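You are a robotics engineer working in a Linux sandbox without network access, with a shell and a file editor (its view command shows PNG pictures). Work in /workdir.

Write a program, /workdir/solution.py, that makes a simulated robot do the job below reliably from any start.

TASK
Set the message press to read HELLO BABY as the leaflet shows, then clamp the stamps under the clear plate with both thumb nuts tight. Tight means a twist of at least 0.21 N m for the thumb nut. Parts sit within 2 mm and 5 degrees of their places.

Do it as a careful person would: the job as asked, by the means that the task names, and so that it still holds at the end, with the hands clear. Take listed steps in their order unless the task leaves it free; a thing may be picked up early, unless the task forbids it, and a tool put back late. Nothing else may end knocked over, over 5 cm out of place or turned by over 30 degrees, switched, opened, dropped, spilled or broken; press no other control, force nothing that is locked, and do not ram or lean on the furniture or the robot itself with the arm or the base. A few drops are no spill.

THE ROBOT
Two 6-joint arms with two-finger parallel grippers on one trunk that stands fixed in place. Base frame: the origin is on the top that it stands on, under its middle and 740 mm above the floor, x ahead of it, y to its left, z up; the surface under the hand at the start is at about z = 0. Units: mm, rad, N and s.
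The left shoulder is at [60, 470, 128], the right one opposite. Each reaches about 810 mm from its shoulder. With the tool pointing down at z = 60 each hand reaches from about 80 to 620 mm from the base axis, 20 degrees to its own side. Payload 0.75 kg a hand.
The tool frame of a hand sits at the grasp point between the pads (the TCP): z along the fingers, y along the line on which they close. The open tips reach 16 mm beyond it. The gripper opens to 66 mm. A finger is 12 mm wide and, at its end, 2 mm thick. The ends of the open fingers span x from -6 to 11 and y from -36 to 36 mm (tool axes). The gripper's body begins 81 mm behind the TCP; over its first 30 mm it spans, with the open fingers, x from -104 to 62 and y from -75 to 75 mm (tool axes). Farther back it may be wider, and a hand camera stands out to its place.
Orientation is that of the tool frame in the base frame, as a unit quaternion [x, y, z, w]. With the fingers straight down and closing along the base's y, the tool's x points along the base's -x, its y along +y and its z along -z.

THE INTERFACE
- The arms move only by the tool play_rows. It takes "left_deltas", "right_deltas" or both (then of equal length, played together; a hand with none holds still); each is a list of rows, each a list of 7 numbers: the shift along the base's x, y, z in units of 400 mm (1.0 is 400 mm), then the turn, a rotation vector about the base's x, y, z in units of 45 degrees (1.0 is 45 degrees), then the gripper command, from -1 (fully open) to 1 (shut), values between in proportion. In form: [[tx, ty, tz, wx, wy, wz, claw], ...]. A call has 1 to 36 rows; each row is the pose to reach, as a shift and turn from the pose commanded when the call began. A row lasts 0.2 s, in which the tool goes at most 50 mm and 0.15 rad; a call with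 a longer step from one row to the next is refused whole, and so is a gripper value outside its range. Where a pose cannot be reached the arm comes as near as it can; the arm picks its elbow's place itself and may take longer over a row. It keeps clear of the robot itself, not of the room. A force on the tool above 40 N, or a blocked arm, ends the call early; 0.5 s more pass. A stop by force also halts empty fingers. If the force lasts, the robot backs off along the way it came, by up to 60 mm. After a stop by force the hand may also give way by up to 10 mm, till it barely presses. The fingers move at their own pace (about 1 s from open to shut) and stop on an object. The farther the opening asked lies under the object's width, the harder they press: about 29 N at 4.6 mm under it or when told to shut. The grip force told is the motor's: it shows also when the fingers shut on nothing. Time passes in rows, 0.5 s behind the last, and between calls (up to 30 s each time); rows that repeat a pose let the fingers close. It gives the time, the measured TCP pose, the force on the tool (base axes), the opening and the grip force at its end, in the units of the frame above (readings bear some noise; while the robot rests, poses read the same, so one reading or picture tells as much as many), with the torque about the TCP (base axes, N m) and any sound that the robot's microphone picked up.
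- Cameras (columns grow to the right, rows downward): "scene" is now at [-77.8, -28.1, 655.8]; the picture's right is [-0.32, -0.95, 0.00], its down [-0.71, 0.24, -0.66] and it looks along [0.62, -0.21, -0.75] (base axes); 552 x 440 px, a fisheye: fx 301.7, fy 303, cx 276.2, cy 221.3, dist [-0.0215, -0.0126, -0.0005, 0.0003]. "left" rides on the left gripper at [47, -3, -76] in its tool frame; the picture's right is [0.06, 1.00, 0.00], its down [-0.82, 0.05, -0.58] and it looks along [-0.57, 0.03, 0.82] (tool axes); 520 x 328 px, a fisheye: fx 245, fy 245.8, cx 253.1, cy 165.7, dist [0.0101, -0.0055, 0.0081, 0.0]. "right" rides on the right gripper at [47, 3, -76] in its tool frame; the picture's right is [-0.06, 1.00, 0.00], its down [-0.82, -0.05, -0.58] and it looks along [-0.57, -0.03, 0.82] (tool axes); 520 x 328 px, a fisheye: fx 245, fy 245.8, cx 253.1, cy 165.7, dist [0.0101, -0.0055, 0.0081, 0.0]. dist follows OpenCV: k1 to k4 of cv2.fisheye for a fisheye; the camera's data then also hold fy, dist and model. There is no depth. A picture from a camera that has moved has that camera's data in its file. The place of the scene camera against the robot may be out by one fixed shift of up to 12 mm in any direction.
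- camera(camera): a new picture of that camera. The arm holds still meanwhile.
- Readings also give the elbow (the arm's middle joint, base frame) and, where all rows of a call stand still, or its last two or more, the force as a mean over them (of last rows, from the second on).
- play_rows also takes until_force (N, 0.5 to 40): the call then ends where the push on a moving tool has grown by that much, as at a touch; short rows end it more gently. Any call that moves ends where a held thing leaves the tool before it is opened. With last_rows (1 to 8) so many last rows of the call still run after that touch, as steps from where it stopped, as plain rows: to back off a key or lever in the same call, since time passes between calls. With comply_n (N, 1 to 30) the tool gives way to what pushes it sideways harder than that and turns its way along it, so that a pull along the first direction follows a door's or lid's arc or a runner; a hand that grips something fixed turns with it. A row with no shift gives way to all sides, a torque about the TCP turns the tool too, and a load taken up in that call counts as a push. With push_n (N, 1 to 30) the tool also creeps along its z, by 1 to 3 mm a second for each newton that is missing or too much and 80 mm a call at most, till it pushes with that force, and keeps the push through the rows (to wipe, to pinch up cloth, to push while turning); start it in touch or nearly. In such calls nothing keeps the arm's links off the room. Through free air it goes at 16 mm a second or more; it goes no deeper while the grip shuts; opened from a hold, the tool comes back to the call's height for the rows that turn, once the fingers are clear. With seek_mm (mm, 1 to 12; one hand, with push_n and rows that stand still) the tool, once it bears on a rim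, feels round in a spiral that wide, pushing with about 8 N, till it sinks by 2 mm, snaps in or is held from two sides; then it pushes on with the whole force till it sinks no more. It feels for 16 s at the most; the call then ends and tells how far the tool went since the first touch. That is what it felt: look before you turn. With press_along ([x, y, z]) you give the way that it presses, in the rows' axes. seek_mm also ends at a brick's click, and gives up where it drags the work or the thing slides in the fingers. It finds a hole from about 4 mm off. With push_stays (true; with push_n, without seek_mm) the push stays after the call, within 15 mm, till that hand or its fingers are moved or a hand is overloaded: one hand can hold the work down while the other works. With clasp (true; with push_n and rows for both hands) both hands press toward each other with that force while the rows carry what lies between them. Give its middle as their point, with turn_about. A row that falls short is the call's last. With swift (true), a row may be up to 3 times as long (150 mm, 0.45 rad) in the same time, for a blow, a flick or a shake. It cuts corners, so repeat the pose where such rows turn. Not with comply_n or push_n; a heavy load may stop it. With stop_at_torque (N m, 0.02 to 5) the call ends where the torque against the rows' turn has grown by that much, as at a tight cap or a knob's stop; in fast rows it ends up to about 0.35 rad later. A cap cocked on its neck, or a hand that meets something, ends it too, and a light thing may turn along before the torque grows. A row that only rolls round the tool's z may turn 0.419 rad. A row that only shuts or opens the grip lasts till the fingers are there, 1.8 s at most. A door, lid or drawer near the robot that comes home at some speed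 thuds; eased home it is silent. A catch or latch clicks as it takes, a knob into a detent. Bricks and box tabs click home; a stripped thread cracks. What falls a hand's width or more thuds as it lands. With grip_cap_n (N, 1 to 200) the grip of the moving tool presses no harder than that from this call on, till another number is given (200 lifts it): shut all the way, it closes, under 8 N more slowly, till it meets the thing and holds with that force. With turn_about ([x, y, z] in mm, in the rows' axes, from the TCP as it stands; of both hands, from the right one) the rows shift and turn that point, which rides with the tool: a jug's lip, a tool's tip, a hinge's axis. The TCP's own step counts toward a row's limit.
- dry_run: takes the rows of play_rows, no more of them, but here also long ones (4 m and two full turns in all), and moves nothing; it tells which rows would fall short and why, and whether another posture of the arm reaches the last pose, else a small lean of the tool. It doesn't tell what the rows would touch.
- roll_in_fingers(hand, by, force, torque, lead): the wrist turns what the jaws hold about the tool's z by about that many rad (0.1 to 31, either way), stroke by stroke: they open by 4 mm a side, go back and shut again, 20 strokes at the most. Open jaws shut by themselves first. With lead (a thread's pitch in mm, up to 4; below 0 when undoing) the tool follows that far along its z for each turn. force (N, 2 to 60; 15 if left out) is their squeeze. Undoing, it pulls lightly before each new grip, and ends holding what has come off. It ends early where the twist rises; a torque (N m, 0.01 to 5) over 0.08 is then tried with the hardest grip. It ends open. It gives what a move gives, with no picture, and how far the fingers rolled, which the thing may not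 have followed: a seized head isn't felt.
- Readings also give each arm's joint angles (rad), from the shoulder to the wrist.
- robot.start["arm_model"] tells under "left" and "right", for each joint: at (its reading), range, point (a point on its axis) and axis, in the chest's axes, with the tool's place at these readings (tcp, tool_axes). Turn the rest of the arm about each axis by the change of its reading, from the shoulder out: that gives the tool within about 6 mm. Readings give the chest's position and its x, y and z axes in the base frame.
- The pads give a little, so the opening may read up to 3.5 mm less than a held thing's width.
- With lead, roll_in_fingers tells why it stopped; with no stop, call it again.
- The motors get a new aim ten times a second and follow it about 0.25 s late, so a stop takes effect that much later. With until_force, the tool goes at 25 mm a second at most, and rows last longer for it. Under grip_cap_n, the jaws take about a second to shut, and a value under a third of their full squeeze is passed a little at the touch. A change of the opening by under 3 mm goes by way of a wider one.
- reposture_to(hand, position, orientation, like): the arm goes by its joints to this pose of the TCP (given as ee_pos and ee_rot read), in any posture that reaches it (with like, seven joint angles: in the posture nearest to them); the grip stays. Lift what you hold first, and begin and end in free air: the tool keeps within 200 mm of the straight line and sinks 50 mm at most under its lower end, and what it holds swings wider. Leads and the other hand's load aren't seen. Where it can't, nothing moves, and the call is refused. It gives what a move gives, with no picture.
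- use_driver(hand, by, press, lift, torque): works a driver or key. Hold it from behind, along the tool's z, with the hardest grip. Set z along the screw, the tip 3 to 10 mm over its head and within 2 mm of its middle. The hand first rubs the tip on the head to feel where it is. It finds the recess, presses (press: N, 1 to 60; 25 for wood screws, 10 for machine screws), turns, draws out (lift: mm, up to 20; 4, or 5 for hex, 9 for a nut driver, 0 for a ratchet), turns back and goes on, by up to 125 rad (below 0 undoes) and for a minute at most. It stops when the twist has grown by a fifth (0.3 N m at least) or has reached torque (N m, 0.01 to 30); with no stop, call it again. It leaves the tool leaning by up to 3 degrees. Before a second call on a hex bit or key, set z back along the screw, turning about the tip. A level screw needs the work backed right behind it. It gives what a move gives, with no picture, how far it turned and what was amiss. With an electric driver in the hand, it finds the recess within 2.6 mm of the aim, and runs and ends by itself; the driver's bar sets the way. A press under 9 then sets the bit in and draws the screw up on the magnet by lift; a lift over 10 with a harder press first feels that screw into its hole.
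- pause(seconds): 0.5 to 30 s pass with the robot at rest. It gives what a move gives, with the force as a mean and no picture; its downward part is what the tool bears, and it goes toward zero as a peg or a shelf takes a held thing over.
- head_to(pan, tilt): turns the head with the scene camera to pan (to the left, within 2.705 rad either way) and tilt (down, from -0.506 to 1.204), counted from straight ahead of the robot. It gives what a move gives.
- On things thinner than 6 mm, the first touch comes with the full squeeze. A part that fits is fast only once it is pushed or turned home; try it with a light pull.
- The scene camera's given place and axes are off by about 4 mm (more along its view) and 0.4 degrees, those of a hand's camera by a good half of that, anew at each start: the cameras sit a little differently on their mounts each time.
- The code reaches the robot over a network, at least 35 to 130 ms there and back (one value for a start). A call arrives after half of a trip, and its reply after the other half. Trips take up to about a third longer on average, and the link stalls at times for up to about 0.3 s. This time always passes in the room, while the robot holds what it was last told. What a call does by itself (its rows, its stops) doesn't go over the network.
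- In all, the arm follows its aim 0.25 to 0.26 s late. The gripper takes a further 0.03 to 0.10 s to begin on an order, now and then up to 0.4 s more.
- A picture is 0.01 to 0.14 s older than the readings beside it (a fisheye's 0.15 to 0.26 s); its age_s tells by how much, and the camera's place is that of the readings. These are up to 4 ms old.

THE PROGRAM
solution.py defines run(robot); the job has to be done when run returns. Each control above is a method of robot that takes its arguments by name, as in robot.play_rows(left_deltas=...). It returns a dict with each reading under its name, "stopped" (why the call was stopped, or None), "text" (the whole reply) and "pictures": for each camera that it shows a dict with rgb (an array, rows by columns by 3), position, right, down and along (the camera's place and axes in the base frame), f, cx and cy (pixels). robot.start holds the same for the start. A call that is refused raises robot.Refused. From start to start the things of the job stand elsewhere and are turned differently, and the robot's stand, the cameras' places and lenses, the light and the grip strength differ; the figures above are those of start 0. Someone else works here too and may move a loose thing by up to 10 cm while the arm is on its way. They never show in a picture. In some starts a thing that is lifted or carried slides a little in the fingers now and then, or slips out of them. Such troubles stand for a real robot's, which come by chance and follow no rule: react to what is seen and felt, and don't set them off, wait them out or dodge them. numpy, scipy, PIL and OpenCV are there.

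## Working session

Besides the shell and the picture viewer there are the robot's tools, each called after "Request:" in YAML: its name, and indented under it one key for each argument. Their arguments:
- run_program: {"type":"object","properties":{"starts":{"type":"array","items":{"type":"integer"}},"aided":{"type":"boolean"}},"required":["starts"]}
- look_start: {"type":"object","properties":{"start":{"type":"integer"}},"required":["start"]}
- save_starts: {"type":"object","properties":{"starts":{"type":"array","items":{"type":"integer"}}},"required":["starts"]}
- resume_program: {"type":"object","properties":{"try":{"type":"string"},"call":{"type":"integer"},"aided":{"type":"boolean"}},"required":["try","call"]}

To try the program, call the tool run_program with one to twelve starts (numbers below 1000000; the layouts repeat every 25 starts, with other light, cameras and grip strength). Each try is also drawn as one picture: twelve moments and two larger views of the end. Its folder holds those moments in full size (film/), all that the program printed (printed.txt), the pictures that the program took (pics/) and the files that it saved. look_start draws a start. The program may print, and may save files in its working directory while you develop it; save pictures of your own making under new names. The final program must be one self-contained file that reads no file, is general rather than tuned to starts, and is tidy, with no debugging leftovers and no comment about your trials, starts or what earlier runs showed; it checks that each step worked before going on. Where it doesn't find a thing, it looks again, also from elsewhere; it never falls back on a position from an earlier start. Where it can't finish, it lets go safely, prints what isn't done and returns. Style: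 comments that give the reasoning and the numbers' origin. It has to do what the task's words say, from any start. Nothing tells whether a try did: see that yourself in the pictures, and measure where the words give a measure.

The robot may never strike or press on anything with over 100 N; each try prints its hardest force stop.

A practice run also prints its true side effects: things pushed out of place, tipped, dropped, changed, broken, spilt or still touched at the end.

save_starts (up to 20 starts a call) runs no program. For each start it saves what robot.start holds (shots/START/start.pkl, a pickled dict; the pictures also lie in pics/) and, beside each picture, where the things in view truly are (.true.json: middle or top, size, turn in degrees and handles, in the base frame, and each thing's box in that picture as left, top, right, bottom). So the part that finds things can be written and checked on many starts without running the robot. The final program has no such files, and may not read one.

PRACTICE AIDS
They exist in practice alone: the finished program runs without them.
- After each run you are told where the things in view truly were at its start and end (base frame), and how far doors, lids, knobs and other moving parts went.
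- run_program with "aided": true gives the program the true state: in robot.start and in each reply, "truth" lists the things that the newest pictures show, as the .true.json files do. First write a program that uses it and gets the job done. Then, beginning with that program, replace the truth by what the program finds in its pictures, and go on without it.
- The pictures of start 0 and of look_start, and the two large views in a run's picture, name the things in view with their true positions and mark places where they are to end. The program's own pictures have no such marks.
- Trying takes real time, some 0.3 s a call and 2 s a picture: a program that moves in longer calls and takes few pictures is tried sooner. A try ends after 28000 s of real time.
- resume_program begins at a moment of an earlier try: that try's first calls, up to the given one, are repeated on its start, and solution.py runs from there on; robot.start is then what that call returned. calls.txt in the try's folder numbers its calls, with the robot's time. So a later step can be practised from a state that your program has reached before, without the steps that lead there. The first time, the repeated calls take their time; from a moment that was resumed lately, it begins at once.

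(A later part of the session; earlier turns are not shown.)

```bash
cd /workdir && cat src/m_job.py
```

```text
# ------------------------------------------------------------------ the job

MESSAGE = "HELLOBABY"       # the leaflet sets it in this order, the far row first, then the plate and the nuts
ON_PLATE = 38.5             # the height of a tight nut's underside
EMPTY = 15.0                # the narrowest thing is 21.5 mm wide
STROKE = 2.9                # the wrist rolls 3.05 rad either way
# The twist has to reach 0.21 N m. The wrist's friction varies by 0.05 N m, so the aim lies well above that;
# weak fingers ride over the nut's lobes first, and then three tries with the lesser value have to do.
TIGHT, ENOUGH = 0.38, 0.27


class Job(Workplace):
    def sight_press(self, arm, view):
        """Where this view shows the press: for the last mm only that counts, not the arm's readings."""
        letters = [(t.placed, t.letter) for t in self.things if t.placed and t.letter]
        hiding = [b for t in self.things if t.placed and not t.letter for b in moved(t.pose, t.opaque)]
        if arm.load is not None:
            hiding += moved(view.pose @ inverse(arm.mount) @ arm.held, arm.load.opaque)
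        guess = inverse(view.pose) @ self.press
        for reaches in ((6, 2, 2), (14, 6, 2, 2)):
            fit = view.fit(press_lines(inverse(guess)[:3, 3], letters), guess, spread(reaches[0] / 2.5, 0.015), reaches,
                           others=moved(inverse(view.pose), hiding))
            note("  press", fit.quality, fit.count, to_twist(inverse(guess) @ fit.pose))  # DEV
            if fit.quality > 0.5:
                return view.pose @ fit.pose
        raise Trouble(f"the {arm.name} hand's camera does not find the press")

    def sight_load(self, arm, view, may_turn=True):
        """Where the load lies in the fingers. Between flat pads it can only slide along them and turn on them."""
        if arm.opening < EMPTY:
            raise Trouble(f"the {arm.load} has slipped out of the fingers")
        tool, turn, fits = view.pose @ inverse(arm.mount), np.kron(np.eye(2), arm.held[:3, :3]), []
        # It stayed, it slid, or it turned too; the freer a fit is, the better it has to do.
        for mm, rad, reaches, handicap in ((1.2, 0.015, (5, 2, 2), 0), (5, 0.015, (14, 6, 2, 2), 0.08),
                                           (5, 0.2, (14, 6, 2, 2), 0.2))[:2 + may_turn]:
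            prior = turn.T @ spread((mm, 0.7, mm), (0.02, rad, 0.02)) @ turn
            p, quality = arm.load.fit(view, tool @ arm.held, prior, reaches)
            fits.append((quality - handicap, quality, inverse(tool) @ p))
        _, quality, held = max(fits, key=lambda fit: fit[0])
        note("  load", fits[0][1], quality, to_twist(inverse(arm.held) @ held), arm.opening, [round(f[1], 2) for f in fits])  # DEV
        if quality > 0.45:
            arm.held = held

    def pick(self, thing, move):
        """Takes the thing up. Gives False if the last look shows that it needs another plan."""
        arm, grasp, letter, p = move.arm, move.grasp, thing.letter, thing.pose
        self.use(arm)
        self.space(arm).travel(raised(p @ grasp.tool, HOVER), move.opening)
        for _ in range(3):
            before, p = p, self.measure(thing, arm.look(), 14)
            if p is None:
                self.lose(thing, thing.pose)
                raise Trouble(f"the {thing} is no longer where it was")
            tool, off = p @ grasp.tool, to_twist(inverse(before @ grasp.tool) @ p @ grasp.tool)
            cost, opening = effort(Space(arm, self.boxes(thing)), thing.pose, grasp)
            if cost == np.inf or thing.letter != letter or np.linalg.norm(off[3:]) > 15 * DEG:
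                return False
            if np.linalg.norm(off[:3]) < 4 and opening == arm.asked:
                break
            arm.go(raised(tool, HOVER), opening=opening)
        if arm.lower(tool) > 3.5:
            raise Trouble(f"the fingers met something above the {thing}")
        arm.grip(0)
        note("gripped", thing, arm.opening, arm.held_up)  # DEV
        if abs(arm.opening + 0.8 - grasp.width) > 2.5:
            raise Trouble(f"the fingers closed to {arm.opening} mm at the {thing}")
        arm.load, arm.held = thing, inverse(grasp.tool)
        arm.go(raised(tool, HOVER))
        self.sight_load(arm, arm.look())
        return True

    def let_go(self, arm):
        """Opens by little, so that the fingers stay clear of the neighbours, and draws straight up."""
        if arm.load is not None:
            arm.load.pose, arm.load = arm.pose_at(arm.reading()) @ arm.held, None
        arm.grip(min(arm.opening + 9, FULL_OPENING) if arm.asked == 0 else arm.asked)
        arm.follow([arm.q] + (arm.straight(arm.q, raised(arm.pose, 35)) or Space(arm, self.boxes()).aloft(arm.q) or [arm.q]))

    def put_down(self, arm, p):
        """Feels for the table in steps of 3 mm, about 8 N each, as its height is known only to a few mm."""
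        self.space(arm).travel(raised(p @ inverse(arm.held), 20))
        self.sight_load(arm, arm.look())
        for depth in range(1, 14, 3):
            arm.go(raised(p @ inverse(arm.held), -depth), touching=True)
            note("  down", depth, arm.held_up)  # DEV
            if arm.held_up > 2.5 or arm.bears:
                break
        arm.go(raised(arm.pose, max(arm.held_up - 1.5, 0)), touching=True)
        self.let_go(arm)

    def push(self, arm, seat, tool):
        """Sends the tool there. Gives whether the load has passed the rim of its seat, and how far off it is."""
        arm.go(tool, touching=True)
        view = arm.look()
        # Down here the load's lower edges blend with the deck, and they alone would tell a turn.
        self.sight_load(arm, view, may_turn=False)
        there = inverse(self.sight_press(arm, view)) @ view.pose @ inverse(arm.mount) @ arm.held
        note("insert", to_twist(inverse(seat) @ there), arm.held_up)  # DEV
        return apply(inverse(seat) @ there, arm.load.feet)[:, 2].max() < arm.load.entry - 2.1, (there - seat)[:3, 3]

    def insert(self, arm, seat):
        """Lowers the load into its seat (press frame), which takes it within about 1 mm.

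        The soft arm lands some tenths of a mm off, anew each time, so a miss is lifted and tried again.
        """
        thing, random, offset = arm.load, np.random.default_rng(), np.zeros(3)
        self.space(arm).travel(raised(self.press @ seat @ inverse(arm.held), thing.entry + 13))
        for attempt in range(8):
            view = arm.look()
            self.sight_load(arm, view)
            if apply(seat @ inverse(arm.held), TIPS)[2] < DECK - 1:
                raise Trouble(f"the {thing} lies too deep in the fingers")
            goal = self.sight_press(arm, view) @ pose(offset) @ seat @ inverse(arm.held)
            note("attempt", attempt, apply(seat @ inverse(arm.held), TIPS)[2] - DECK)  # DEV
            # A mm of command beyond the rim presses with 2.5 N. The arm may stop short, hence the further pushes.
            height = thing.entry - 4.2
            for count in range(4):
                inside, miss = self.push(arm, seat, raised(goal, height))
                if inside or count and arm.bears:
                    break
                height -= 2.8 + np.clip(miss[2] - thing.entry, 0, 3)
            # A load let go on the rim would tip, so a second picture has to agree.
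            if inside and self.push(arm, seat, raised(goal, min(height, -0.5)))[0]:
                return
            offset = (0.5 * (offset - miss) + random.normal(0, 0.1 * attempt, 3)) * (1, 1, 0)
            arm.go(raised(goal, thing.entry + 13))
        raise Trouble(f"the {thing} does not go into its place")

    def seated(self, thing, view):
        """Whether the view, if there is one, shows the thing in the place where it has been set."""
        p = None if view is None else thing.seated(view, self.sight_press(self.active, view) @ thing.seat(thing.placed))
        if p is not None:
            thing.pose, thing.measured = p, True
        return p is not None

    def confirm(self, thing, view=None):
        """Checks a placed thing. Unless this view or two of three close looks show it seated, it counts as loose."""
        if self.seated(thing, view):
            return True
        votes = collections.Counter()
        for turn in (0, 120, 240):
            if 2 not in votes.values():
                view = self.look_at(thing.middle[:3, 3], 75, yaws=[turn + d for d in (0, 50, -50)])
                votes[self.seated(thing, view)] += 1
        if votes[True] < 2:
            print(f"the {thing} is not seen in its place")
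            thing.placed, thing.measured, thing.looks, self.lost = None, False, 0, thing.pose
        return votes[True] == 2

    def recover(self):
        """After a mishap: what is still held goes onto a free spot, and the hand draws up."""
        arm = self.active
        if arm is None:
            return
        thing = arm.load
        if thing is not None and thing.placed:
            arm.load = None
        elif thing is not None:
            arm.grip(0)
            if arm.opening < EMPTY:
                arm.load = None
                self.lose(thing, arm.pose)
        if arm.load is not None:
            space, grasp = Space(arm, self.boxes(thing)), Grasp(inverse(arm.held), arm.opening, 0)
            boxes = self.boxes(thing) + robot_boxes(self.arms)
            for stance in stances(thing):
                for _, p in free_spots(thing, boxes, stance, lambda spot: 0.004 * apart(spot, arm.pose)):
                    if effort(space, p, grasp)[0] < 20:
                        return self.put_down(arm, p)
        self.let_go(arm)

    def bring(self, thing, move, at):
        """Carries out a move. Gives whether the thing is now seen in its place."""
        arm = move.arm
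        note("MOVE", thing, thing.pose[:3, 3], move.arm.name, move.cost, move.opening, move.final, move.end[:2, 3])  # DEV
        if not self.pick(thing, move):
            return False
        if not move.final:
            self.put_down(arm, move.end)
            return False
        self.insert(arm, inverse(self.press) @ move.end)
        thing.placed = at
        if isinstance(thing, Nut):
            # The thread takes under the light push, before the fingers let go.
            arm.roll(STROKE, 0.25, touching=True, stop_at_torque=0.3)
        self.let_go(arm)
        return self.confirm(thing, arm.look())

    def advance(self, kind, letter, at):
        """Brings a thing one move nearer to this place of the press. Gives it once it is there."""
        for thing in self.things:
            if thing.placed == at:
                return thing
        seat, things = self.press @ kind.seat(at), self.provide(kind, letter)
        if not things:
            raise Unfinished(f"no {kind.__name__.lower()} {letter or ''} was found")
        for thing in things:
            # It may have dropped into its place, and a nut there must not be pulled at.
            if thing.letter == letter and np.abs(thing.offset(seat, thing.pose) / (4, 4, 3, 0.1, 0.1, 0.1)).max() < 1:
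                thing.placed = at
                if self.confirm(thing):
                    return thing
        move, thing = min(((plan(t, seat, self.arms, self.boxes(t), self.active), t) for t in things),
                          key=lambda found: found[0].cost)
        if move.cost == np.inf:
            self.lose(thing, thing.pose)
            raise Trouble(f"the fingers find no room at the {thing}")
        try:
            return self.bring(thing, move, at) and thing
        except Trouble:
            thing.failed[move.arm.name, id(move.grasp)] += 1
            raise

    def persist(self, step, tries, failure):
        """Repeats a step till it gives a result, with the hand set free after each mishap."""
        for _ in range(tries):
            checkpoint(self)  # DEV
            try:
                if result := step():
                    return result
            except (Trouble, self.robot.Refused) as trouble:
                print(trouble)
                note("TROUBLE", trouble)  # DEV
                with contextlib.suppress(Trouble, self.robot.Refused):
                    self.recover()
        raise Unfinished(failure)

    def set_part(self, kind, letter, at):
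        return self.persist(functools.partial(self.advance, kind, letter, at), 25,
                            f"the {kind.__name__.lower()} {letter or ''} is not in its place")

    def set_message(self):
        stamps = [self.set_part(Stamp, letter, at) for letter, at in zip(MESSAGE, POCKETS)]
        # With the rows along the hand's x, the fingers hide none of them.
        view = self.look_at(apply(self.press, DECK * UP), 90, yaws=yaw_of(self.press) / DEG + np.array([90, 270]))
        return all([self.confirm(stamp, view) for stamp in stamps])

    def wound_back(self, arm, p):
        """Of the eight grasps of a nut at p, the one that leaves the wrist the longest stroke."""
        tools = [p @ grasp.tool for grasp in Nut.grasps if not grasp.drawback]
        reached = [(arm.link.hand * q[5], tool) for tool in tools if (q := arm.joints_for(tool)) is not None]
        if not reached:
            raise Trouble(f"the {arm.name} arm does not reach the nut")
        return min(reached, key=lambda found: found[0])[1]

    def grip_nut(self, arm, nut):
        """Takes the nut on its stud from just above it. Gives how high it still stands over the plate."""
        view = arm.look()
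        press, p = self.sight_press(arm, view), self.measure(nut, view, 8)
        there = None if p is None else inverse(press) @ p
        if there is None or apart(there, flat(*nut.placed)) > 2.5:
            self.confirm(nut)
            raise Trouble("the nut is not seen on its stud")
        tool = self.wound_back(arm, press @ flat(*there[:3, 3], yaw_of(there)))
        arm.lower(tool)
        arm.grip(0)
        note("regrip", there[:3, 3], tilt_of(there) / DEG, yaw_of(there) / DEG % 45, arm.opening, arm.rolled, arm.held_up)  # DEV
        if abs(arm.opening - 26) > 3:
            raise Trouble(f"the fingers closed to {arm.opening} mm at the nut")
        return there[2, 3] - ON_PLATE

    def turn_nut(self, arm, gap):
        """One stroke. Gives the greatest twist that the nut has withstood in it.

        The thread advances 1 mm a turn, and the gap may be overrated by 1.5 mm; from there on the wrist goes in steps.
        Once the nut bears, its twist grows by 0.8 N m a radian.
        """
        gripped, first, most = arm.opening, arm.rolled, 0.0
        if gap > 1.6:
            arm.roll(min(arm.rolled + (gap - 1.5) * math.tau, STROKE), 0.25, touching=True, stop_at_torque=0.3)
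            arm.idle.append(arm.twist)
        while arm.rolled < STROKE - 0.05 and most < TIGHT and (most < 0.12 or arm.opening < gripped + 0.9):
            step = 0.04 if gap == -1 and arm.rolled < first + 0.15 else 0.4 if most < 0.12 and gap > -1 else 0.1
            arm.roll(min(arm.rolled + step, STROKE), 0.1, touching=True)
            twist = arm.twist - np.median(arm.idle)
            note("  twist", arm.rolled, arm.twist, twist, arm.opening)  # DEV
            if twist < 0.1 and most < 0.2:
                arm.idle.append(arm.twist)
            most = max(most, twist)
        return most

    def tighten(self, at):
        """Turns the nut on this stud till it is tight. Gives the twist that it withstands."""
        nut, twists = self.set_part(Nut, None, at), []
        arm = min(self.arms, key=lambda a: apart(nut.pose, pose(a.shoulder)))
        self.use(arm)
        self.space(arm).travel(raised(self.wound_back(arm, self.press @ flat(*at, nut.pose[2, 3])), HOVER), 44)
        for _ in range(16):
            gap = self.grip_nut(arm, nut)
            # Should the stroke be stopped, the next one goes in small steps.
            bore, nut.bears = nut.bears, True
            twists.append(self.turn_nut(arm, -1 if bore else gap))
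            nut.bears = twists[-1] > 0.2
            arm.grip(44)
            # A rolling wrist lets the other joints creep, so the readings say nothing about the command here.
            arm.go(raised(arm.pose, HOVER), touching=True)
            if twists[-1] > TIGHT or sum(twist > ENOUGH for twist in twists) >= 3:
                return max(twists)
            arm.roll(-2.55, 0.4, touching=True)
        raise Trouble("the nut does not get tight")

    def work(self):
        self.persist(self.prepare, 4, "the press could not be made out")
        self.persist(self.take_inventory, 8, "the things on the table could not be made out")
        self.persist(self.set_message, 3, "the message does not read right")
        self.set_part(Plate, None, (0, 0))
        # One nut may ease the other, so each is tried a second time.
        for at in STUDS + STUDS[::-1]:
            twist = self.persist(functools.partial(self.tighten, at), 4, "a nut is not tight")
            print(f"the nut at y = {at[1]} withstands {twist:.2f} N m")

    def leave(self):
        """Lets go of what is still held, and parks the hands."""
        if self.active is not None and self.active.load is not None:
            self.recover()
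        self.use(None)
        return True
```

```bash
cd /workdir && cat src/i_find.py src/j_things.py
```

```text
# ------------------------------------------------------------------ things in a hand's picture (poses on the map)

GRAIN = 0.5         # mm a pixel of a straightened patch


def straightened(view, p, half):
    """The picture's part on the plane z = 0 of p, out to half either way; x runs down the rows."""
    steps = np.arange(-half, half + GRAIN / 2, GRAIN)
    pixels = view.pixels(apply(p, np.stack(np.meshgrid(steps, steps, [0.0], indexing="ij"), axis=-1)[:, :, 0]))
    return view.sample(view.rgb, pixels), view.shows(pixels)


def inked(view, p, half):
    """Ink is a narrow line that is darker, above all in green, than what lies on both sides of it."""
    rgb, shown = straightened(view, p, half)
    red, green, blue = np.moveaxis(np.log(rgb + 8), -1, 0)
    dark = cv2.morphologyEx(green, cv2.MORPH_BLACKHAT, np.ones((9, 9), np.uint8))
    pink = cv2.GaussianBlur(red + blue - 2 * green, (0, 0), 1.5)
    return np.clip(dark, 0, 0.7) * np.clip((pink - np.median(pink[shown])) / 0.15 + 0.2, 0, 1) * shown if shown.any() else 0 * dark


@functools.cache
def letter_patch(letter, degrees):
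    patch = np.zeros((8 * 49, 8 * 49), np.uint8)
    for stroke in strokes(letter):
        points = (stroke @ rot((0, 0, degrees * DEG)).T)[:, 1::-1] / GRAIN * 8 + 195.5
        cv2.polylines(patch, [points.round().astype(np.int32)], False, 255, 27)
    return cv2.GaussianBlur(cv2.resize(patch, (49, 49), interpolation=cv2.INTER_AREA).astype(np.float32), (0, 0), 1)


def best_letter(view, face, reach, turns):
    """(likeness, letter, pose of the face) of the letter that is most like the ink within reach of face."""
    ink, best = inked(view, face, 12 + reach), (0.0, None, face)
    # A faint noise floor keeps blank patches from matching by chance.
    ink = (ink + 0.02 * (np.indices(ink.shape).sum(axis=0) % 2)).astype(np.float32)
    steps = np.arange(-reach, reach + GRAIN / 2, GRAIN)
    for letter, degrees in itertools.product(LETTERS, turns):
        scores = cv2.matchTemplate(ink, letter_patch(letter, degrees), cv2.TM_CCOEFF_NORMED)
        row, col = np.unravel_index(scores.argmax(), scores.shape)
        if scores[row, col] > best[0]:
            best = (float(scores[row, col]), letter, face @ flat(steps[row], steps[col], 0, degrees * DEG))
    return best


def fit_stamp(view, guess, letter, prior, reaches=(6, 2, 2)):
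    """Fits a stamp, with the prior's axes in the middle of its head. Gives its pose and the fit's quality."""
    middle = HEAD[0]
    samples = placed(inverse(middle), stamp_lines(letter, tilt_of(guess) > 0.6))
    fit = view.fit(samples, inverse(view.pose) @ guess @ middle, prior, reaches, moved(inverse(middle), [HEAD, FOOT]))
    return view.pose @ fit.pose @ inverse(middle), fit.quality


def fit_askew(view, guess, letter, tight, loose):
    """Fits a stamp with a tight prior on its lean, and with a loose one, which has to do clearly better.

    Seen from straight above, the faint lower edges fold onto the strong upper ones; that proves nothing.
    """
    plain, askew = fit_stamp(view, guess, letter, tight), fit_stamp(view, guess, letter, loose, (8, 4, 2, 2))
    leans = np.linalg.norm(rotvec(inverse(plain[0]) @ askew[0])) > 6 * DEG
    return askew if leans and askew[1] > plain[1] + 0.06 and face_shown(view, askew[0]) < math.cos(14 * DEG) else plain


def face_shown(view, p):
    """The cosine of the angle under which the camera sees a stamp's face."""
    return float(unit(view.pose[:3, 3] - apply(p, (0, 0, FACE))) @ p[:3, 2])


def read_face(view, p):
    """(likeness, letter, pose) from the face of a stamp whose head has been fitted either way round."""
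    likeness, letter, face = best_letter(view, p @ pose((0, 0, FACE)), 1.5, (0, 180))
    return likeness, letter, p if face[:3, 0] @ p[:3, 0] > 0 else p @ flat(0, 0, 0, math.pi)


def find_upright(view, place, reach):
    """(pose, letter) of a stamp that shows its letter within reach of place, or None."""
    likeness, letter, face = best_letter(view, flat(*place[:2], place[2] + FACE), reach, range(0, 360, 8))
    if likeness < 0.5:
        return None
    p = face @ pose((0, 0, -FACE))
    for _ in range(2):
        # It may stand askew on the edge of something.
        p, quality = fit_askew(view, p, letter, *(spread((3, 3, 4), (lean, lean, 0.1)) for lean in (0.015, 0.2)))
        before = letter
        likeness, letter, p = read_face(view, p)
        note("  upright", before, letter, likeness, quality, tilt_of(p) / DEG)  # DEV
        if letter == before and likeness > 0.7 and quality > 0.45:
            return p, letter
    return None


def pink_middle(view, place, reach, least):
    """The middle of the patch nearest to place that is pinker than its surroundings by least, or None."""
    half = reach + 30
    rgb, shown = straightened(view, pose(place), half)
    red, green, blue = np.moveaxis(np.log(cv2.GaussianBlur(rgb, (0, 0), 2) + 8), -1, 0)
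    pink = red + blue - 2 * green
    if not shown.any():
        return None
    pink = np.clip(pink - np.median(pink[shown & (pink > np.percentile(pink[shown], 40))]), 0, 2 * least) * shown
    pink = cv2.GaussianBlur(pink, (0, 0), 7 / GRAIN)
    offsets = np.moveaxis(np.indices(pink.shape), 0, -1) * GRAIN - half
    peaks = offsets[(pink == ndimage.maximum_filter(pink, 21)) & (pink > 0.6 * least)]
    peaks = [peak for peak in peaks if np.hypot(*peak) < reach]
    return place + (*min(peaks, key=np.linalg.norm), 0) if peaks else None


def resting(p, body, floor):
    """The pose, raised or lowered till the body's lowest corner is on the floor."""
    return raised(p, floor - corners(moved(p, body))[:, 2].min())


def find_tipped(view, place, reach, known):
    """(pose, letter or None) of a stamp that lies on a side or on its face near place, or None.

    From some sides several poses fit about as well, so the known one is given a head start.
    """
    def fitted(p, reaches):
        return fit_stamp(view, p, None, spread(4, np.where(np.abs(p[2, :3]) > 0.5, 0.12, 0.015)), reaches)

    middle = pink_middle(view, place + 18 * UP, reach, 0.04)
    if middle is None:
        return None
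    guesses = [flat(*middle[:2], 0, yaw * DEG) @ pose(axes=rot(np.array(tip) * DEG)) @ pose((0, 0, -12))
               for tip, yaws in (((90, 0, 0), 360), ((0, 90, 0), 360), ((180, 0, 0), 180)) for yaw in range(0, yaws, 15)]
    found = sorted((fitted(resting(p, [HEAD, FOOT], place[2]), (7, 2)) for p in guesses), key=lambda item: -item[1])
    starts = [(p, 0.0) for p, _ in found[:8]]
    if tilt_of(known) > 45 * DEG:
        starts.append((fitted(known, (7, 2))[0], 0.15))
    ranked = []
    for start, lead in starts:
        p, quality = fitted(start, (2, 2))
        likeness, letter, turned = read_face(view, p) if face_shown(view, p) > 0.25 else (0.4, None, p)
        # A face in view has to show a letter.
        ranked.append((quality + lead + 0.4 * (likeness - 0.4), turned, letter if likeness > 0.7 else None))
    ranked.sort(key=lambda item: -item[0])
    note("  tipped", [(round(s, 2), l, np.round(p[:3, 2], 1).tolist()) for s, p, l in ranked[:4]])  # DEV
    return ranked[0][1:] if ranked[0][0] > 0.45 else None


def fit_round(view, guess, model, prior, reaches=(6, 2, 2), start=None):
    """Fits a nut or the plate, whose outlines depend on where the camera is. Gives the pose and the quality."""
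    guess, start = (None if p is None else inverse(view.pose) @ p for p in (guess, start))
    fit = view.fit(model(inverse(guess if start is None else start)[:3, 3]), guess, prior, reaches, start=start)
    return view.pose @ fit.pose, fit.quality


def find_nut(view, place, reach):
    middle = pink_middle(view, place + 12 * UP, reach, 0.3)
    if middle is None:
        return None
    p, quality = max((fit_round(view, flat(*middle[:2], place[2], yaw * DEG), nut_lines, spread(3, (0.015, 0.015, 0.15)),
                                (8, 4, 2, 2)) for yaw in (0, 15, 30)), key=lambda found: found[1])
    note("  nut", quality)  # DEV
    return p if quality > 0.55 else None


def find_plate(view, guess):
    p, quality = max((fit_round(view, guess, functools.partial(plate_lines, dark=dark),
                                spread((7, 7, 4), (0.015, 0.015, 0.05)), (18, 8, 4, 2, 2)) for dark in (True, False)),
                     key=lambda found: found[1])
    note("  plate", quality)  # DEV
    return p if quality > 0.6 else None


def find_knobs(view, place, reach):
    """Pixels of the round teal patches near place that are about as wide as the plate's knob, the clearest first."""
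    rgb, shown = straightened(view, pose(place), reach)
    teal = ndimage.minimum_filter(tints(rgb, np.median(view.rgb[~view.covered], axis=0))[1] * shown, 30)
    grey = cv2.GaussianBlur(rgb.mean(axis=2), (0, 0), 1.5).astype(np.uint8)
    circles = cv2.HoughCircles(grey, cv2.HOUGH_GRADIENT, 1, 20, param1=14, param2=10, minRadius=22, maxRadius=33)
    return [view.pixels(place + (row * GRAIN - reach, col * GRAIN - reach, 0))
            for col, row, _ in ([] if circles is None else circles[0]) if teal[int(row), int(col)] > 0.08]


def find_fallen_plate(view, near):
    """The plate where it does not look dark, as across a tray or the press. There it may lean, too."""
    knobs = find_knobs(view, np.r_[near[:2, 3], 45], 130)[:2]
    guesses = [flat(*view.on_level(knob, height + 31.3)[:2], height, yaw * DEG)
               for knob in knobs for height in (5, 25) for yaw in range(0, 180, 15)]
    p, quality = max((fit_round(view, guess, plate_lines, spread((2, 2, 5), (0.08, 0.08, 0.08)), (12, 6, 2, 2))
                      for guess in guesses), key=lambda found: found[1], default=(None, 0))
    note("  fallen plate", quality, len(guesses))  # DEV
    return p if quality > 0.5 else None


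# ------------------------------------------------------------------ the loose things and their grasps

# The tool's pose in the thing's frame, the width gripped, and what it adds to the cost of setting the thing home.
Grasp = collections.namedtuple("Grasp", "tool width drawback")
PITCHES = (0, 12, -12, 25, -25, 38, -38)


def tips_at(height, yaw, pitch, depth=0.0, aside=0.0):
    """The tool that closes level on a point of a thing's axis, with its tips so far beyond and beside it."""
    return pose((0, 0, height)) @ hand_down(yaw * DEG) @ pose(axes=rot((0, pitch * DEG, 0))) @ pose((aside, 0, depth) - TIPS)


class Thing:
    """A loose thing. Till a hand's camera has measured it, only its place is known, to about 10 mm.

    body: its boxes. turns: its symmetries. height: of its seat on the press. entry: how far above that it bears on
    a rim when it misses. feet: where it would bear. placed: the place on the press where it has been set, or None.
    """

    letter, doubted, feet, turns = None, False, [(0, 0, 0)], (0, 180)

    def __init__(self, p, strength=1.0):
        self.pose, self.strength = p, strength
        self.measured, self.placed, self.looks, self.failed = False, None, 0, collections.Counter()

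    def __str__(self):
        return " ".join(filter(None, (type(self).__name__.lower(), self.letter)))

    @classmethod
    def seat(cls, at):
        return flat(*at, cls.height)

    @property
    def middle(self):
        return self.pose @ self.body[0][0]

    @property
    def lying(self):
        return tilt_of(self.pose) > 45 * DEG

    @property
    def opaque(self):
        return self.body

    def boxes(self):
        if self.measured:
            return moved(self.pose, self.body)
        return [box(self.pose, (-19, -19, 0), (19, 19, 28))] if self.strength > SURE else []

    def outline(self):
        """Points all over the body, 12 mm apart at the most, so that no other thing fits between them."""
        return np.vstack([apply(middle, list(itertools.product(*(np.linspace(-h, h, 2 + int(h / 6)) for h in half))))
                          for middle, half in self.body])

    def offset(self, seat, p):
        return min((to_twist(inverse(seat) @ other) for other in self.alike(p)), key=lambda off: abs(off[5]))

    def alike(self, p):
        return [p @ flat(0, 0, 0, turn * DEG) for turn in self.turns]

    def nearest(self, p):
        """Of the poses that look like p, the one nearest to the pose known so far."""
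        return max(self.alike(p), key=lambda other: np.sum(other[:3, :3] * self.pose[:3, :3]))

    def seated(self, view, seat):
        """The pose at which the view shows the thing in its seat, to the task's 2 mm and 5 degrees, or None."""
        self.pose = self.nearest(seat)
        p = self.find(view, seat[:3, 3], 8)
        off = np.full(6, np.inf) if p is None else self.offset(seat, p)
        note("seated?", self, off)  # DEV
        return p if np.abs(off[:3]).max() < 2 and np.linalg.norm(off[3:]) < 5 * DEG else None


class Stamp(Thing):
    body, height, entry = [HEAD, FOOT], SEAT, 5.1
    # Seated, the upper 11 mm of the head stand above the deck, and the rows leave room only across the long side.
    # A lying stamp is taken 3 mm higher, to pass over the 12 mm high tray that it may lie against.
    grasps = [Grasp(tips_at(13.5, yaw, side + pitch, -1 - abs(pitch) / 30 - 3 * bool(side % 180 and abs(pitch) < 30)),
                    25.7 if yaw % 180 else 21.5, 0 if yaw % 180 and not side and abs(pitch) < 30 else np.inf)
              for yaw in range(0, 360, 90) for side in range(0, 360, 90) for pitch in PITCHES]

    @property
    def turns(self):
        return (0, 180) if self.letter in (None, "H", "O") else (0,)

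    def find(self, view, place, reach):
        p, letter = find_upright(view, place, reach) or find_tipped(view, place, reach, self.pose) or (None, None)
        if p is None:
            return None
        if self.doubted and tilt_of(p) > 45 * DEG:
            letter = None
        known, self.letter = self.letter, letter
        p, self.letter = self.nearest(p), letter or known
        return p

    def fit(self, view, guess, prior, reaches):
        return fit_stamp(view, guess, self.letter, prior, reaches)

    def seated(self, view, seat):
        """A pocket leaves 0.7 mm and 2 degrees of play. A stamp on its rim is higher, and so seems to stand aside."""
        p, quality = self.fit(view, seat, spread((0.6, 0.6, 0.3), (0.01, 0.01, 0.025)), (4, 2, 2))
        likeness, letter, p = read_face(view, p)
        off = self.offset(seat, p)
        note("seated?", self, letter, likeness, quality, off)  # DEV
        reads = letter == self.letter and likeness > 0.85 and quality > 0.55
        return p if reads and math.hypot(*off[:2]) < 0.9 and abs(off[5]) < 2 * DEG else None


class Nut(Thing):
    # A nut sinks 4.4 mm onto its stud before the thread takes.
    body, height, entry, turns, bears = column(np.eye(4), 14, 0, 15), 45.4, 4.4, range(0, 360, 45), False
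    # Each pad takes two lobes, 11 mm apart; it is that wide only from 2 mm behind its tip on.
    grasps = [Grasp(tips_at(10, yaw + 22.5, pitch, 6 - abs(pitch) / 12, 0.5), 26.4, np.inf if pitch else 0)
              for yaw in range(0, 360, 45) for pitch in PITCHES]

    def offset(self, seat, p):
        """On its stud, a nut may be turned anyhow, and lower by any way."""
        off = super().offset(seat, p)
        return np.r_[off[:2], max(off[2], 0), off[3:5], 0]

    def find(self, view, place, reach):
        p = find_nut(view, place, reach)
        return None if p is None else self.nearest(p)

    def fit(self, view, guess, prior, reaches):
        return fit_round(view, guess, nut_lines, prior, reaches)


class Plate(Thing):
    body, opaque, height, entry, feet = [KNOB, SHEET], [KNOB], 33.5, 15.5, [(*at, 0) for at in STUDS]
    # Fingers that close along the plate keep it from tipping on one stud, and the camera sees both its ends.
    grasps = [Grasp(tips_at(28, yaw, pitch, 5), 27.4, 1.5 * abs(math.sin(yaw * DEG)))
              for yaw in range(0, 360, 30) for pitch in PITCHES]

    def boxes(self):
        return moved(self.pose, self.body)

    def find(self, view, place, reach):
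        return find_plate(view, self.pose)

    def fit(self, view, guess, prior, reaches):
        return fit_round(view, guess, plate_lines, prior, reaches)
```

```bash
cd /workdir && cat an56.py; cat x_drop.py; cat z_head.txt z_run.py
```

```text
from vw import *
import time
def teal_at(view,points):
    return tints(view.sample(view.rgb, view.pixels(points)), np.median(view.rgb[~view.covered], axis=0))[1] > 0.12
def model1(view,guess):
    def m(eye):
        s=plate_lines(eye);knob=s[:,6]==TEAL
        over=teal_at(view,apply(guess,s[:,:3]*np.where(knob[:,None],(1.3,1.3,1),1)))
        s[over&knob,6]=STEP
        return s[knob|~over]
    return m
def V0(view,g,prior,re): return fit_round(view,g,plate_lines,prior,re)
def V1(view,g,prior,re):
    p,q=fit_round(view,g,model1(view,g),prior,re)
    return fit_round(view,g,model1(view,p),prior,(2,2),start=p)
def search(view,near,F):
    knobs=find_knobs(view,np.r_[near,45],130)[:2]
    gs=[flat(*view.on_level(k,h+31.3)[:2],h,y*DEG) for k in knobs for h in (5,30) for y in range(0,180,15)]
    o=sorted((F(view,g,spread((2,2,7),(0.08,0.08,0.08)),(12,6,2,2)) for g in gs),key=lambda f:-f[1])
    return o
def show(p,q): return '%.2f knob %s yaw %5.1f tilt %4.1f'%(q,np.round(apply(p,(0,0,28)),1),(yaw_of(p)/DEG+90)%180,tilt_of(p)/DEG)
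if __name__=='__main__':
  for run,near in (('022_start51',(316,82)),('023_start62',(289,105)),('024_start63',(304,-21))):
    R=Run(run);print(run,[t for t in R.truth() if 'plate' in t['name']][-1], R.press[:2,3])
    for i in range(6):
        v=R.view(i)
        for F in (V0,V1):
            o=search(v,near,F)
            if not o: print(i,'no knob');continue
            other=[q for p,q in o if abs(wrap(2*(yaw_of(p)-yaw_of(o[0][0]))))>0.2]
            print(i,F.__name__,show(*o[0]),'| next %.2f'%(other[0] if other else 0),len(o))


def run(robot):
    """dev: opens the fingers in the middle of some carries, to practise the recovery"""
    R,_,save=devrun.install(globals(),robot);job=None
    rng=np.random.default_rng();state=dict(n=0)
    travel=Space.travel
    def travel2(self,p,opening=None):
        arm=self.arm;t=arm.load
        chance={'Stamp':0.07,'Plate':0.6,'Nut':0.0}.get(type(t).__name__,0)
        if t is not None and state['n']<(4 if isinstance(t,Plate) else 2) and rng.random()<chance:
            goal=arm.joints_for(p,0.02)
            if goal is not None:
                state['n']+=1
                leg=self.route(goal,arm.opening)[0];k=max(1,int(len(leg)*rng.uniform(0.1,1.05)))
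                arm.follow([arm.q]+leg[:k]);w=arm.opening
                arm.grip(w+12);arm.grip(w+12);
                note("DROPPED",t,arm.pose[:3,3],arm.reply.get('sound'));print("(dropped",t,np.round(arm.pose[:3,3]),")")
                arm.grip(0);arm.lose_track()
                raise Trouble("the arm was stopped: the held thing left")
        return travel(self,p,opening)
    Space.travel=travel2
    try:
        job=devrun.restore(globals(),R)
        if job is None: job=Job(R)
        else: job.prepare=job.take_inventory=lambda:True;state['n']=9
        try:
            job.work();print("DONE")
        except Unfinished as reason:
            print("not done:",reason)
        job.leave()
    finally: save(job)
"""Sets the message press to HELLO BABY and clamps the stamps with the clear plate and both thumb nuts.

The scene camera gives a rough map of the table. Each arm then learns its own errors from pictures of the press,
and every grasp and every insertion is aimed by fitting outline models to a fresh picture of the hand's camera.
"""


def run(robot):
    job = Job(robot)
    try:
        job.work()
        print("The press reads HELLO BABY, and both nuts are tight.")
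    except Exception as reason:
        print(f"Not done: {reason}. The steps after that one are not done either.")
    with contextlib.suppress(Unfinished):
        job.persist(job.leave, 3, "the hand is not parked")
```

```bash
cd /workdir && cat src/l_place.py src/k_plan.py
```

```text
# ------------------------------------------------------------------ keeping track of the table

class Workplace:
    """The arms, and what is known of the things. All poses lie on the scene camera's map."""

    def __init__(self, robot):
        self.robot = robot
        self.arms = [Arm(robot, name) for name in ("left", "right")]
        for arm in self.arms:
            seat_camera(arm)
        self.things, self.fixed, self.paper, self.trays = [], [], [], []
        self.press, self.lift, self.active, self.lost = None, 0.0, None, None

    def boxes(self, *without):
        return self.fixed + [b for thing in self.things if thing not in without for b in thing.boxes()]

    def space(self, arm):
        return Space(arm, self.boxes(arm.load), None if arm.load is None else apply(arm.held, arm.load.outline()))

    def park(self, arm):
        """Beside the table's middle, out of the scene camera's view of it and of the other arm's way."""
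        self.space(arm).travel(pose(arm.shoulder + (230, 0, 100)) @ hand_down(), FULL_OPENING)

    def use(self, arm):
        """One arm works at a time."""
        if self.active not in (None, arm):
            self.park(self.active)
        self.active = arm

    def overview(self, pan):
        self.use(None)
        self.robot.head_to(pan=pan, tilt=1.2 - abs(pan) / 4)
        view = View(self.robot.camera(camera="scene")["pictures"]["scene"])
        view.pose = raised(view.pose, self.lift)
        return view

    def prepare(self):
        for arm in self.arms:
            self.park(arm)
        self.find_fixtures()
        for arm in self.arms:
            self.use(arm)
            calibrate(arm, self.press, self.boxes())
        return True

    def take_inventory(self):
        self.inspect_all(SURE)
        # Things may have been moved meanwhile.
        self.take_stock(self.overview(0.0))
        self.inspect_all(SURE)
        return True

    def find_fixtures(self):
        for pan in (0.0, 0.45, -0.45):
            view = self.overview(pan)
            press = Survey(view).press()
            if press is not None:
                break
        else:
            raise Trouble("the press is not in view")
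        # The press's size in the picture tells the error of the camera's height.
        self.press, self.lift = flat(*press[:2, 3], 0, yaw_of(press)), -press[2, 3]
        view.pose = raised(view.pose, self.lift)
        survey = Survey(view)
        survey.cover(press_boxes(self.press) + robot_boxes(self.arms))
        self.trays, leaflet = survey.trays(), survey.leaflet()
        self.fixed = press_boxes(self.press) + self.trays
        if leaflet is not None:
            self.paper = [leaflet_box(leaflet, 1, 12)]
            self.fixed.append(leaflet_box(leaflet @ flat(-4, 0), 150, 8))
        self.take_stock(view)

    def take_stock(self, view, near=None):
        """Adds what the view shows and is not known yet. A hand's view counts only near the place looked at."""
        survey = Survey(view)
        # From afar, the grey of the press passes for pink.
        survey.cover(self.paper + robot_boxes(self.arms) + [b for t in self.things if t.placed for b in t.boxes()]
                     + press_boxes(self.press) * (near is None))
        for strength, kind, p in survey.small_things():
            reached = min(apart(p, pose(arm.shoulder)) for arm in self.arms) < 700 and -140 < p[0, 3] < 680
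            if reached and abs(p[1, 3]) < 600 and (near is None or apart(p, near) < 150) and all(
                    apart(p, thing.middle) > 20 for thing in self.things):
                self.things.append((Nut if kind == "nut" else Stamp)(raised(p, self.floor_at(p)), strength))
        if not any(isinstance(thing, Plate) for thing in self.things):
            p = survey.plate()
            if p is None and near is not None:
                p = find_fallen_plate(view, near)
            self.things += [] if p is None else [Plate(p)]
        note("stock", [(str(t), np.round(t.pose[:2, 3]).tolist(), round(t.strength, 3)) for t in self.things if not t.measured])  # DEV

    def floor_at(self, p):
        """About how high a thing stands there: on the plate, the deck or a pocket's rim, in a tray, or on the table."""
        point = np.array([[*p[:2, 3], 11]])
        for plate in self.things:
            if isinstance(plate, Plate) and plate.placed and clearance(point + 25 * UP, plate.boxes()) < 2:
                return 40
        return 16 if clearance(point, press_boxes(self.press)) < 0 else 4 if clearance(point, self.trays) < -6 else 0

    def measure(self, thing, view, reach):
        """The pose at which the view shows the thing, within reach of where it was known to be, or None."""
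        bottom = corners(moved(thing.pose, thing.body))[:, 2].min()
        p = thing.find(view, np.r_[thing.middle[:2, 3], bottom], reach)
        note("measure", thing, None if p is None else to_twist(inverse(thing.pose) @ p))  # DEV
        if p is None or any(t is not thing and t.placed and type(t) is type(thing) and
                            np.linalg.norm((t.pose - p)[:3, 3]) < 10 for t in self.things):
            return None
        # Away from the press, the arm's idea of its height is a few mm off; the floor tells better.
        floor = self.floor_at(p @ thing.body[0][0])
        level = resting(p, thing.body, floor)
        thing.pose, thing.measured = level if floor < 10 and abs(level[2, 3] - p[2, 3]) < 6 else p, True
        self.things = [t for t in self.things if t is thing or t.placed or apart(t.middle, thing.middle) > 16]
        return p

    def lose(self, thing, near):
        self.things, self.lost = [t for t in self.things if t is not thing], near

    def look_at(self, target, depth, **ways):
        """A picture of the target from the nearer hand that has a place to take it from, or None."""
        for arm in sorted(self.arms, key=lambda a: apart(pose(target), pose(a.shoulder)) - 30 * (a is self.active)):
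            p = self.space(arm).viewpoint(target, depth, **ways)
            if p is not None:
                self.use(arm)
                self.space(arm).travel(p, FULL_OPENING)
                return arm.look()
        return None

    def inspect(self, thing):
        """A close look; each further one is from another side."""
        ways = dict(yaws=[130 * thing.looks + d for d in (0, 40, -40)], leans=(20, 0, 35, -20)) if thing.looks else {}
        thing.looks += 1
        target = thing.middle[:3, 3]
        view = self.look_at(target, 120 if isinstance(thing, Plate) else 85, **ways)
        if view is None or self.measure(thing, view, 18) is not None:
            return
        # A nut that was half hidden looks as faint as a stamp.
        nut = Nut(thing.pose)
        if isinstance(thing, Stamp) and self.measure(nut, view, 18) is not None:
            self.things.append(nut)
        elif thing.looks > 1 if isinstance(thing, Plate) else pink_middle(view, target, 18, 0.04) is None:
            self.lose(thing, self.lost)

    def inspect_all(self, least):
        while todo := [t for t in self.things if not t.measured and t.looks < 3 and t.strength > least]:
            here = self.press if self.active is None else self.active.pose
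            side = 0 if self.active is None else np.sign(self.active.shoulder[1])
            self.inspect(min(todo, key=lambda t: apart(t.pose, here) + 1000 * (t.pose[1, 3] * side < 0)))

    def look_round(self, near):
        view = self.look_at(near[:3, 3] * (1, 1, 0), 170)
        if view is not None:
            self.take_stock(view, near)

    def searches(self):
        """Ever wider ways to look for what is missing; each gives how faint a patch is then worth a close look."""
        if self.lost is not None:
            near, self.lost = self.lost, None
            self.look_round(near)
        yield SURE
        for pan in (0.0, 0.6, -0.6):
            self.take_stock(self.overview(pan))
            yield SURE
        # The letter of a lying stamp was read at a slant, and may be another.
        for thing in self.things:
            if thing.lying:
                thing.letter, thing.doubted = None, True
        yield SURE
        for x, y in [self.press[:2, 3], *((x, y) for y in (400, 200, 0, -200, -400) for x in (60, 260, 460))]:
            self.look_round(flat(x, y))
            yield SURE
        yield 0.0

    def provide(self, kind, letter):
        """The loose things of this kind and letter, or else the lying stamps that hide theirs.

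        One that has fallen onto the press is in the way there, so it goes before all others.
        """
        for least in self.searches():
            self.inspect_all(least)
            loose = [t for t in self.things
                     if isinstance(t, kind) and t.measured and not t.placed and t.letter in (letter, None)]
            if loose:
                return [t for t in loose if self.floor_at(t.middle) > 10] or [t for t in loose if t.letter] or loose
        return []


# ------------------------------------------------------------------ choosing the arm, the grasp and a place to regrasp

HOVER = 27.0        # from this far above a grasp the camera sees the thing between the fingers
RELAY_COST = 3.0    # putting down and regrasping: worse than a lean of 12 degrees, better than one of 25
SPOTS = [flat(x, y) for x in range(60, 481, 20) for y in range(-420, 421, 20)]

# One carry, to the thing's seat (final) or to a place on the table.
Move = collections.namedtuple("Move", "cost arm grasp opening end final")


def lean_cost(tool):
    """The hand's body meets the table at a lean of 57 degrees toward its camera, or of 41 away from it."""
    lean = math.acos(np.clip(-tool[2, 2], -1, 1)) / DEG
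    return 0.5 * (lean / 12) ** 2 if lean < (56 if tool[2, 0] < 0 else 42) else np.inf


def effort(space, p, grasp):
    """(cost, opening of the fingers) to take or leave a thing at p with this grasp."""
    tool, best = p @ grasp.tool, (np.inf, None)
    q = space.arm.joints_for(tool, 0.1) if lean_cost(tool) < np.inf else None
    above = None if q is None else space.arm.joints_for(raised(tool, HOVER), 0.07)
    if above is None:
        return best
    cost = lean_cost(tool) + 0.05 * abs(q[5]) + 4 * max(0, 0.6 + space.arm.link.crank - above[2])
    for play, drawback in ((15, 0), (10, 0.6), (7, 2)):
        room, body = space.gaps(q, grasp.width + play)
        if room > 1.5 and body > 5:
            best = min(best, (cost + drawback + max(0, 4.5 - room) + 0.1 * max(0, 30 - body), grasp.width + play))
        if room > 4.5:
            break
    return best


def cheapest(p, options, bound):
    """(cost, option) of the best of the options (cost so far, space, grasp), sorted by cost, at p."""
    best = (bound, None)
    for option in options:
        cost, space, grasp = option[:3]
        if cost + lean_cost(p @ grasp.tool) < best[0]:
            best = min(best, (cost + effort(space, p, grasp)[0], option), key=lambda found: found[0])
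    return best


def stances(thing):
    """The ways in which a thing can rest on the table, upright first."""
    tips = ((90, 0, 0), (-90, 0, 0), (0, 90, 0), (0, -90, 0), (180, 0, 0)) if isinstance(thing, Stamp) else ()
    return [np.eye(4)] + [resting(pose(axes=rot(np.array(tip) * DEG)) @ inverse(HEAD[0]), thing.body, 0) for tip in tips]


def free_spots(thing, boxes, stance, detour):
    """(cost, pose) of places on the table with room round the thing, the cheapest first."""
    outline = apply(stance, thing.outline())
    inner = np.abs(outline[:, :2]).max(axis=0).min()
    ranked = [(detour(spot) + 0.04 * max(0, 40 - room), spot) for spot in SPOTS
              if (room := clearance(apply(spot, [(0, 0, 5), (0, 0, 25)]), boxes) - inner) > 14]
    for cost, spot in sorted(ranked, key=lambda item: item[0]):
        for yaw in range(0, 360, 30):
            p = spot @ flat(0, 0, 0, yaw * DEG)
            if clearance(apply(p, outline), boxes) > 12:
                yield cost, p @ stance


def regrasp(thing, seat, stance, starts, ends, boxes, best):
    """A move that is cheaper than best, if there is one, to a spot where one of the ends can take the thing on."""
    least = [min((cost + lean_cost(stance @ grasp.tool) for cost, _, grasp, *_ in options), default=np.inf)
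             for options in (starts, ends)]
    for cost, p in free_spots(thing, boxes, stance, lambda spot: 0.002 * (apart(spot, thing.pose) + apart(spot, seat))):
        cost += RELAY_COST
        if cost + least[0] + min(least[1], 40) >= best.cost - 0.3:
            break
        # Where none can, the thing is at least brought nearer.
        cost += cheapest(p, ends, min(40 + 0.05 * apart(p, seat), best.cost - cost - least[0]))[0]
        first, option = cheapest(p, starts, best.cost - cost - 0.01)
        if option is not None:
            best = Move(cost + first, option[1].arm, option[2], option[3], p, False)
    return best


def plan(thing, seat, arms, boxes, active):
    """The first move of the cheapest way to bring a thing to its seat; its cost is infinite if there is none."""
    starts, ends, flips, best = [], [], [], Move(np.inf, *[None] * 5)
    for space, grasp in itertools.product([Space(arm, boxes) for arm in arms], thing.grasps):
        start, opening = effort(space, thing.pose, grasp)
        start += 0.5 * (space.arm is not active) + 12 * thing.failed[space.arm.name, id(grasp)]
        end, goal = min(((grasp.drawback + effort(space, p, grasp)[0], p) for p in thing.alike(seat)
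                         if grasp.drawback < np.inf), key=lambda found: found[0], default=(np.inf, None))
        starts.append((start, space, grasp, opening))
        ends.append((end, space, grasp))
        flips.append((lean_cost(grasp.tool), space, grasp))
        if start + end < best.cost:
            best = Move(start + end, space.arm, grasp, opening, goal, True)
    starts, ends, flips = (sorted((option for option in options if option[0] < np.inf), key=lambda option: option[0])
                           for options in (starts, ends, flips))
    boxes = boxes + robot_boxes(arms)
    best = regrasp(thing, seat, np.eye(4), starts, ends, boxes, best) if ends else best
    if best.cost == np.inf and thing.lying:
        # A stamp that cannot be stood up from where it lies is first laid on a side in the open.
        for side in stances(thing)[1:]:
            best = regrasp(thing, seat, side, starts, flips, boxes, best)
    return best
```

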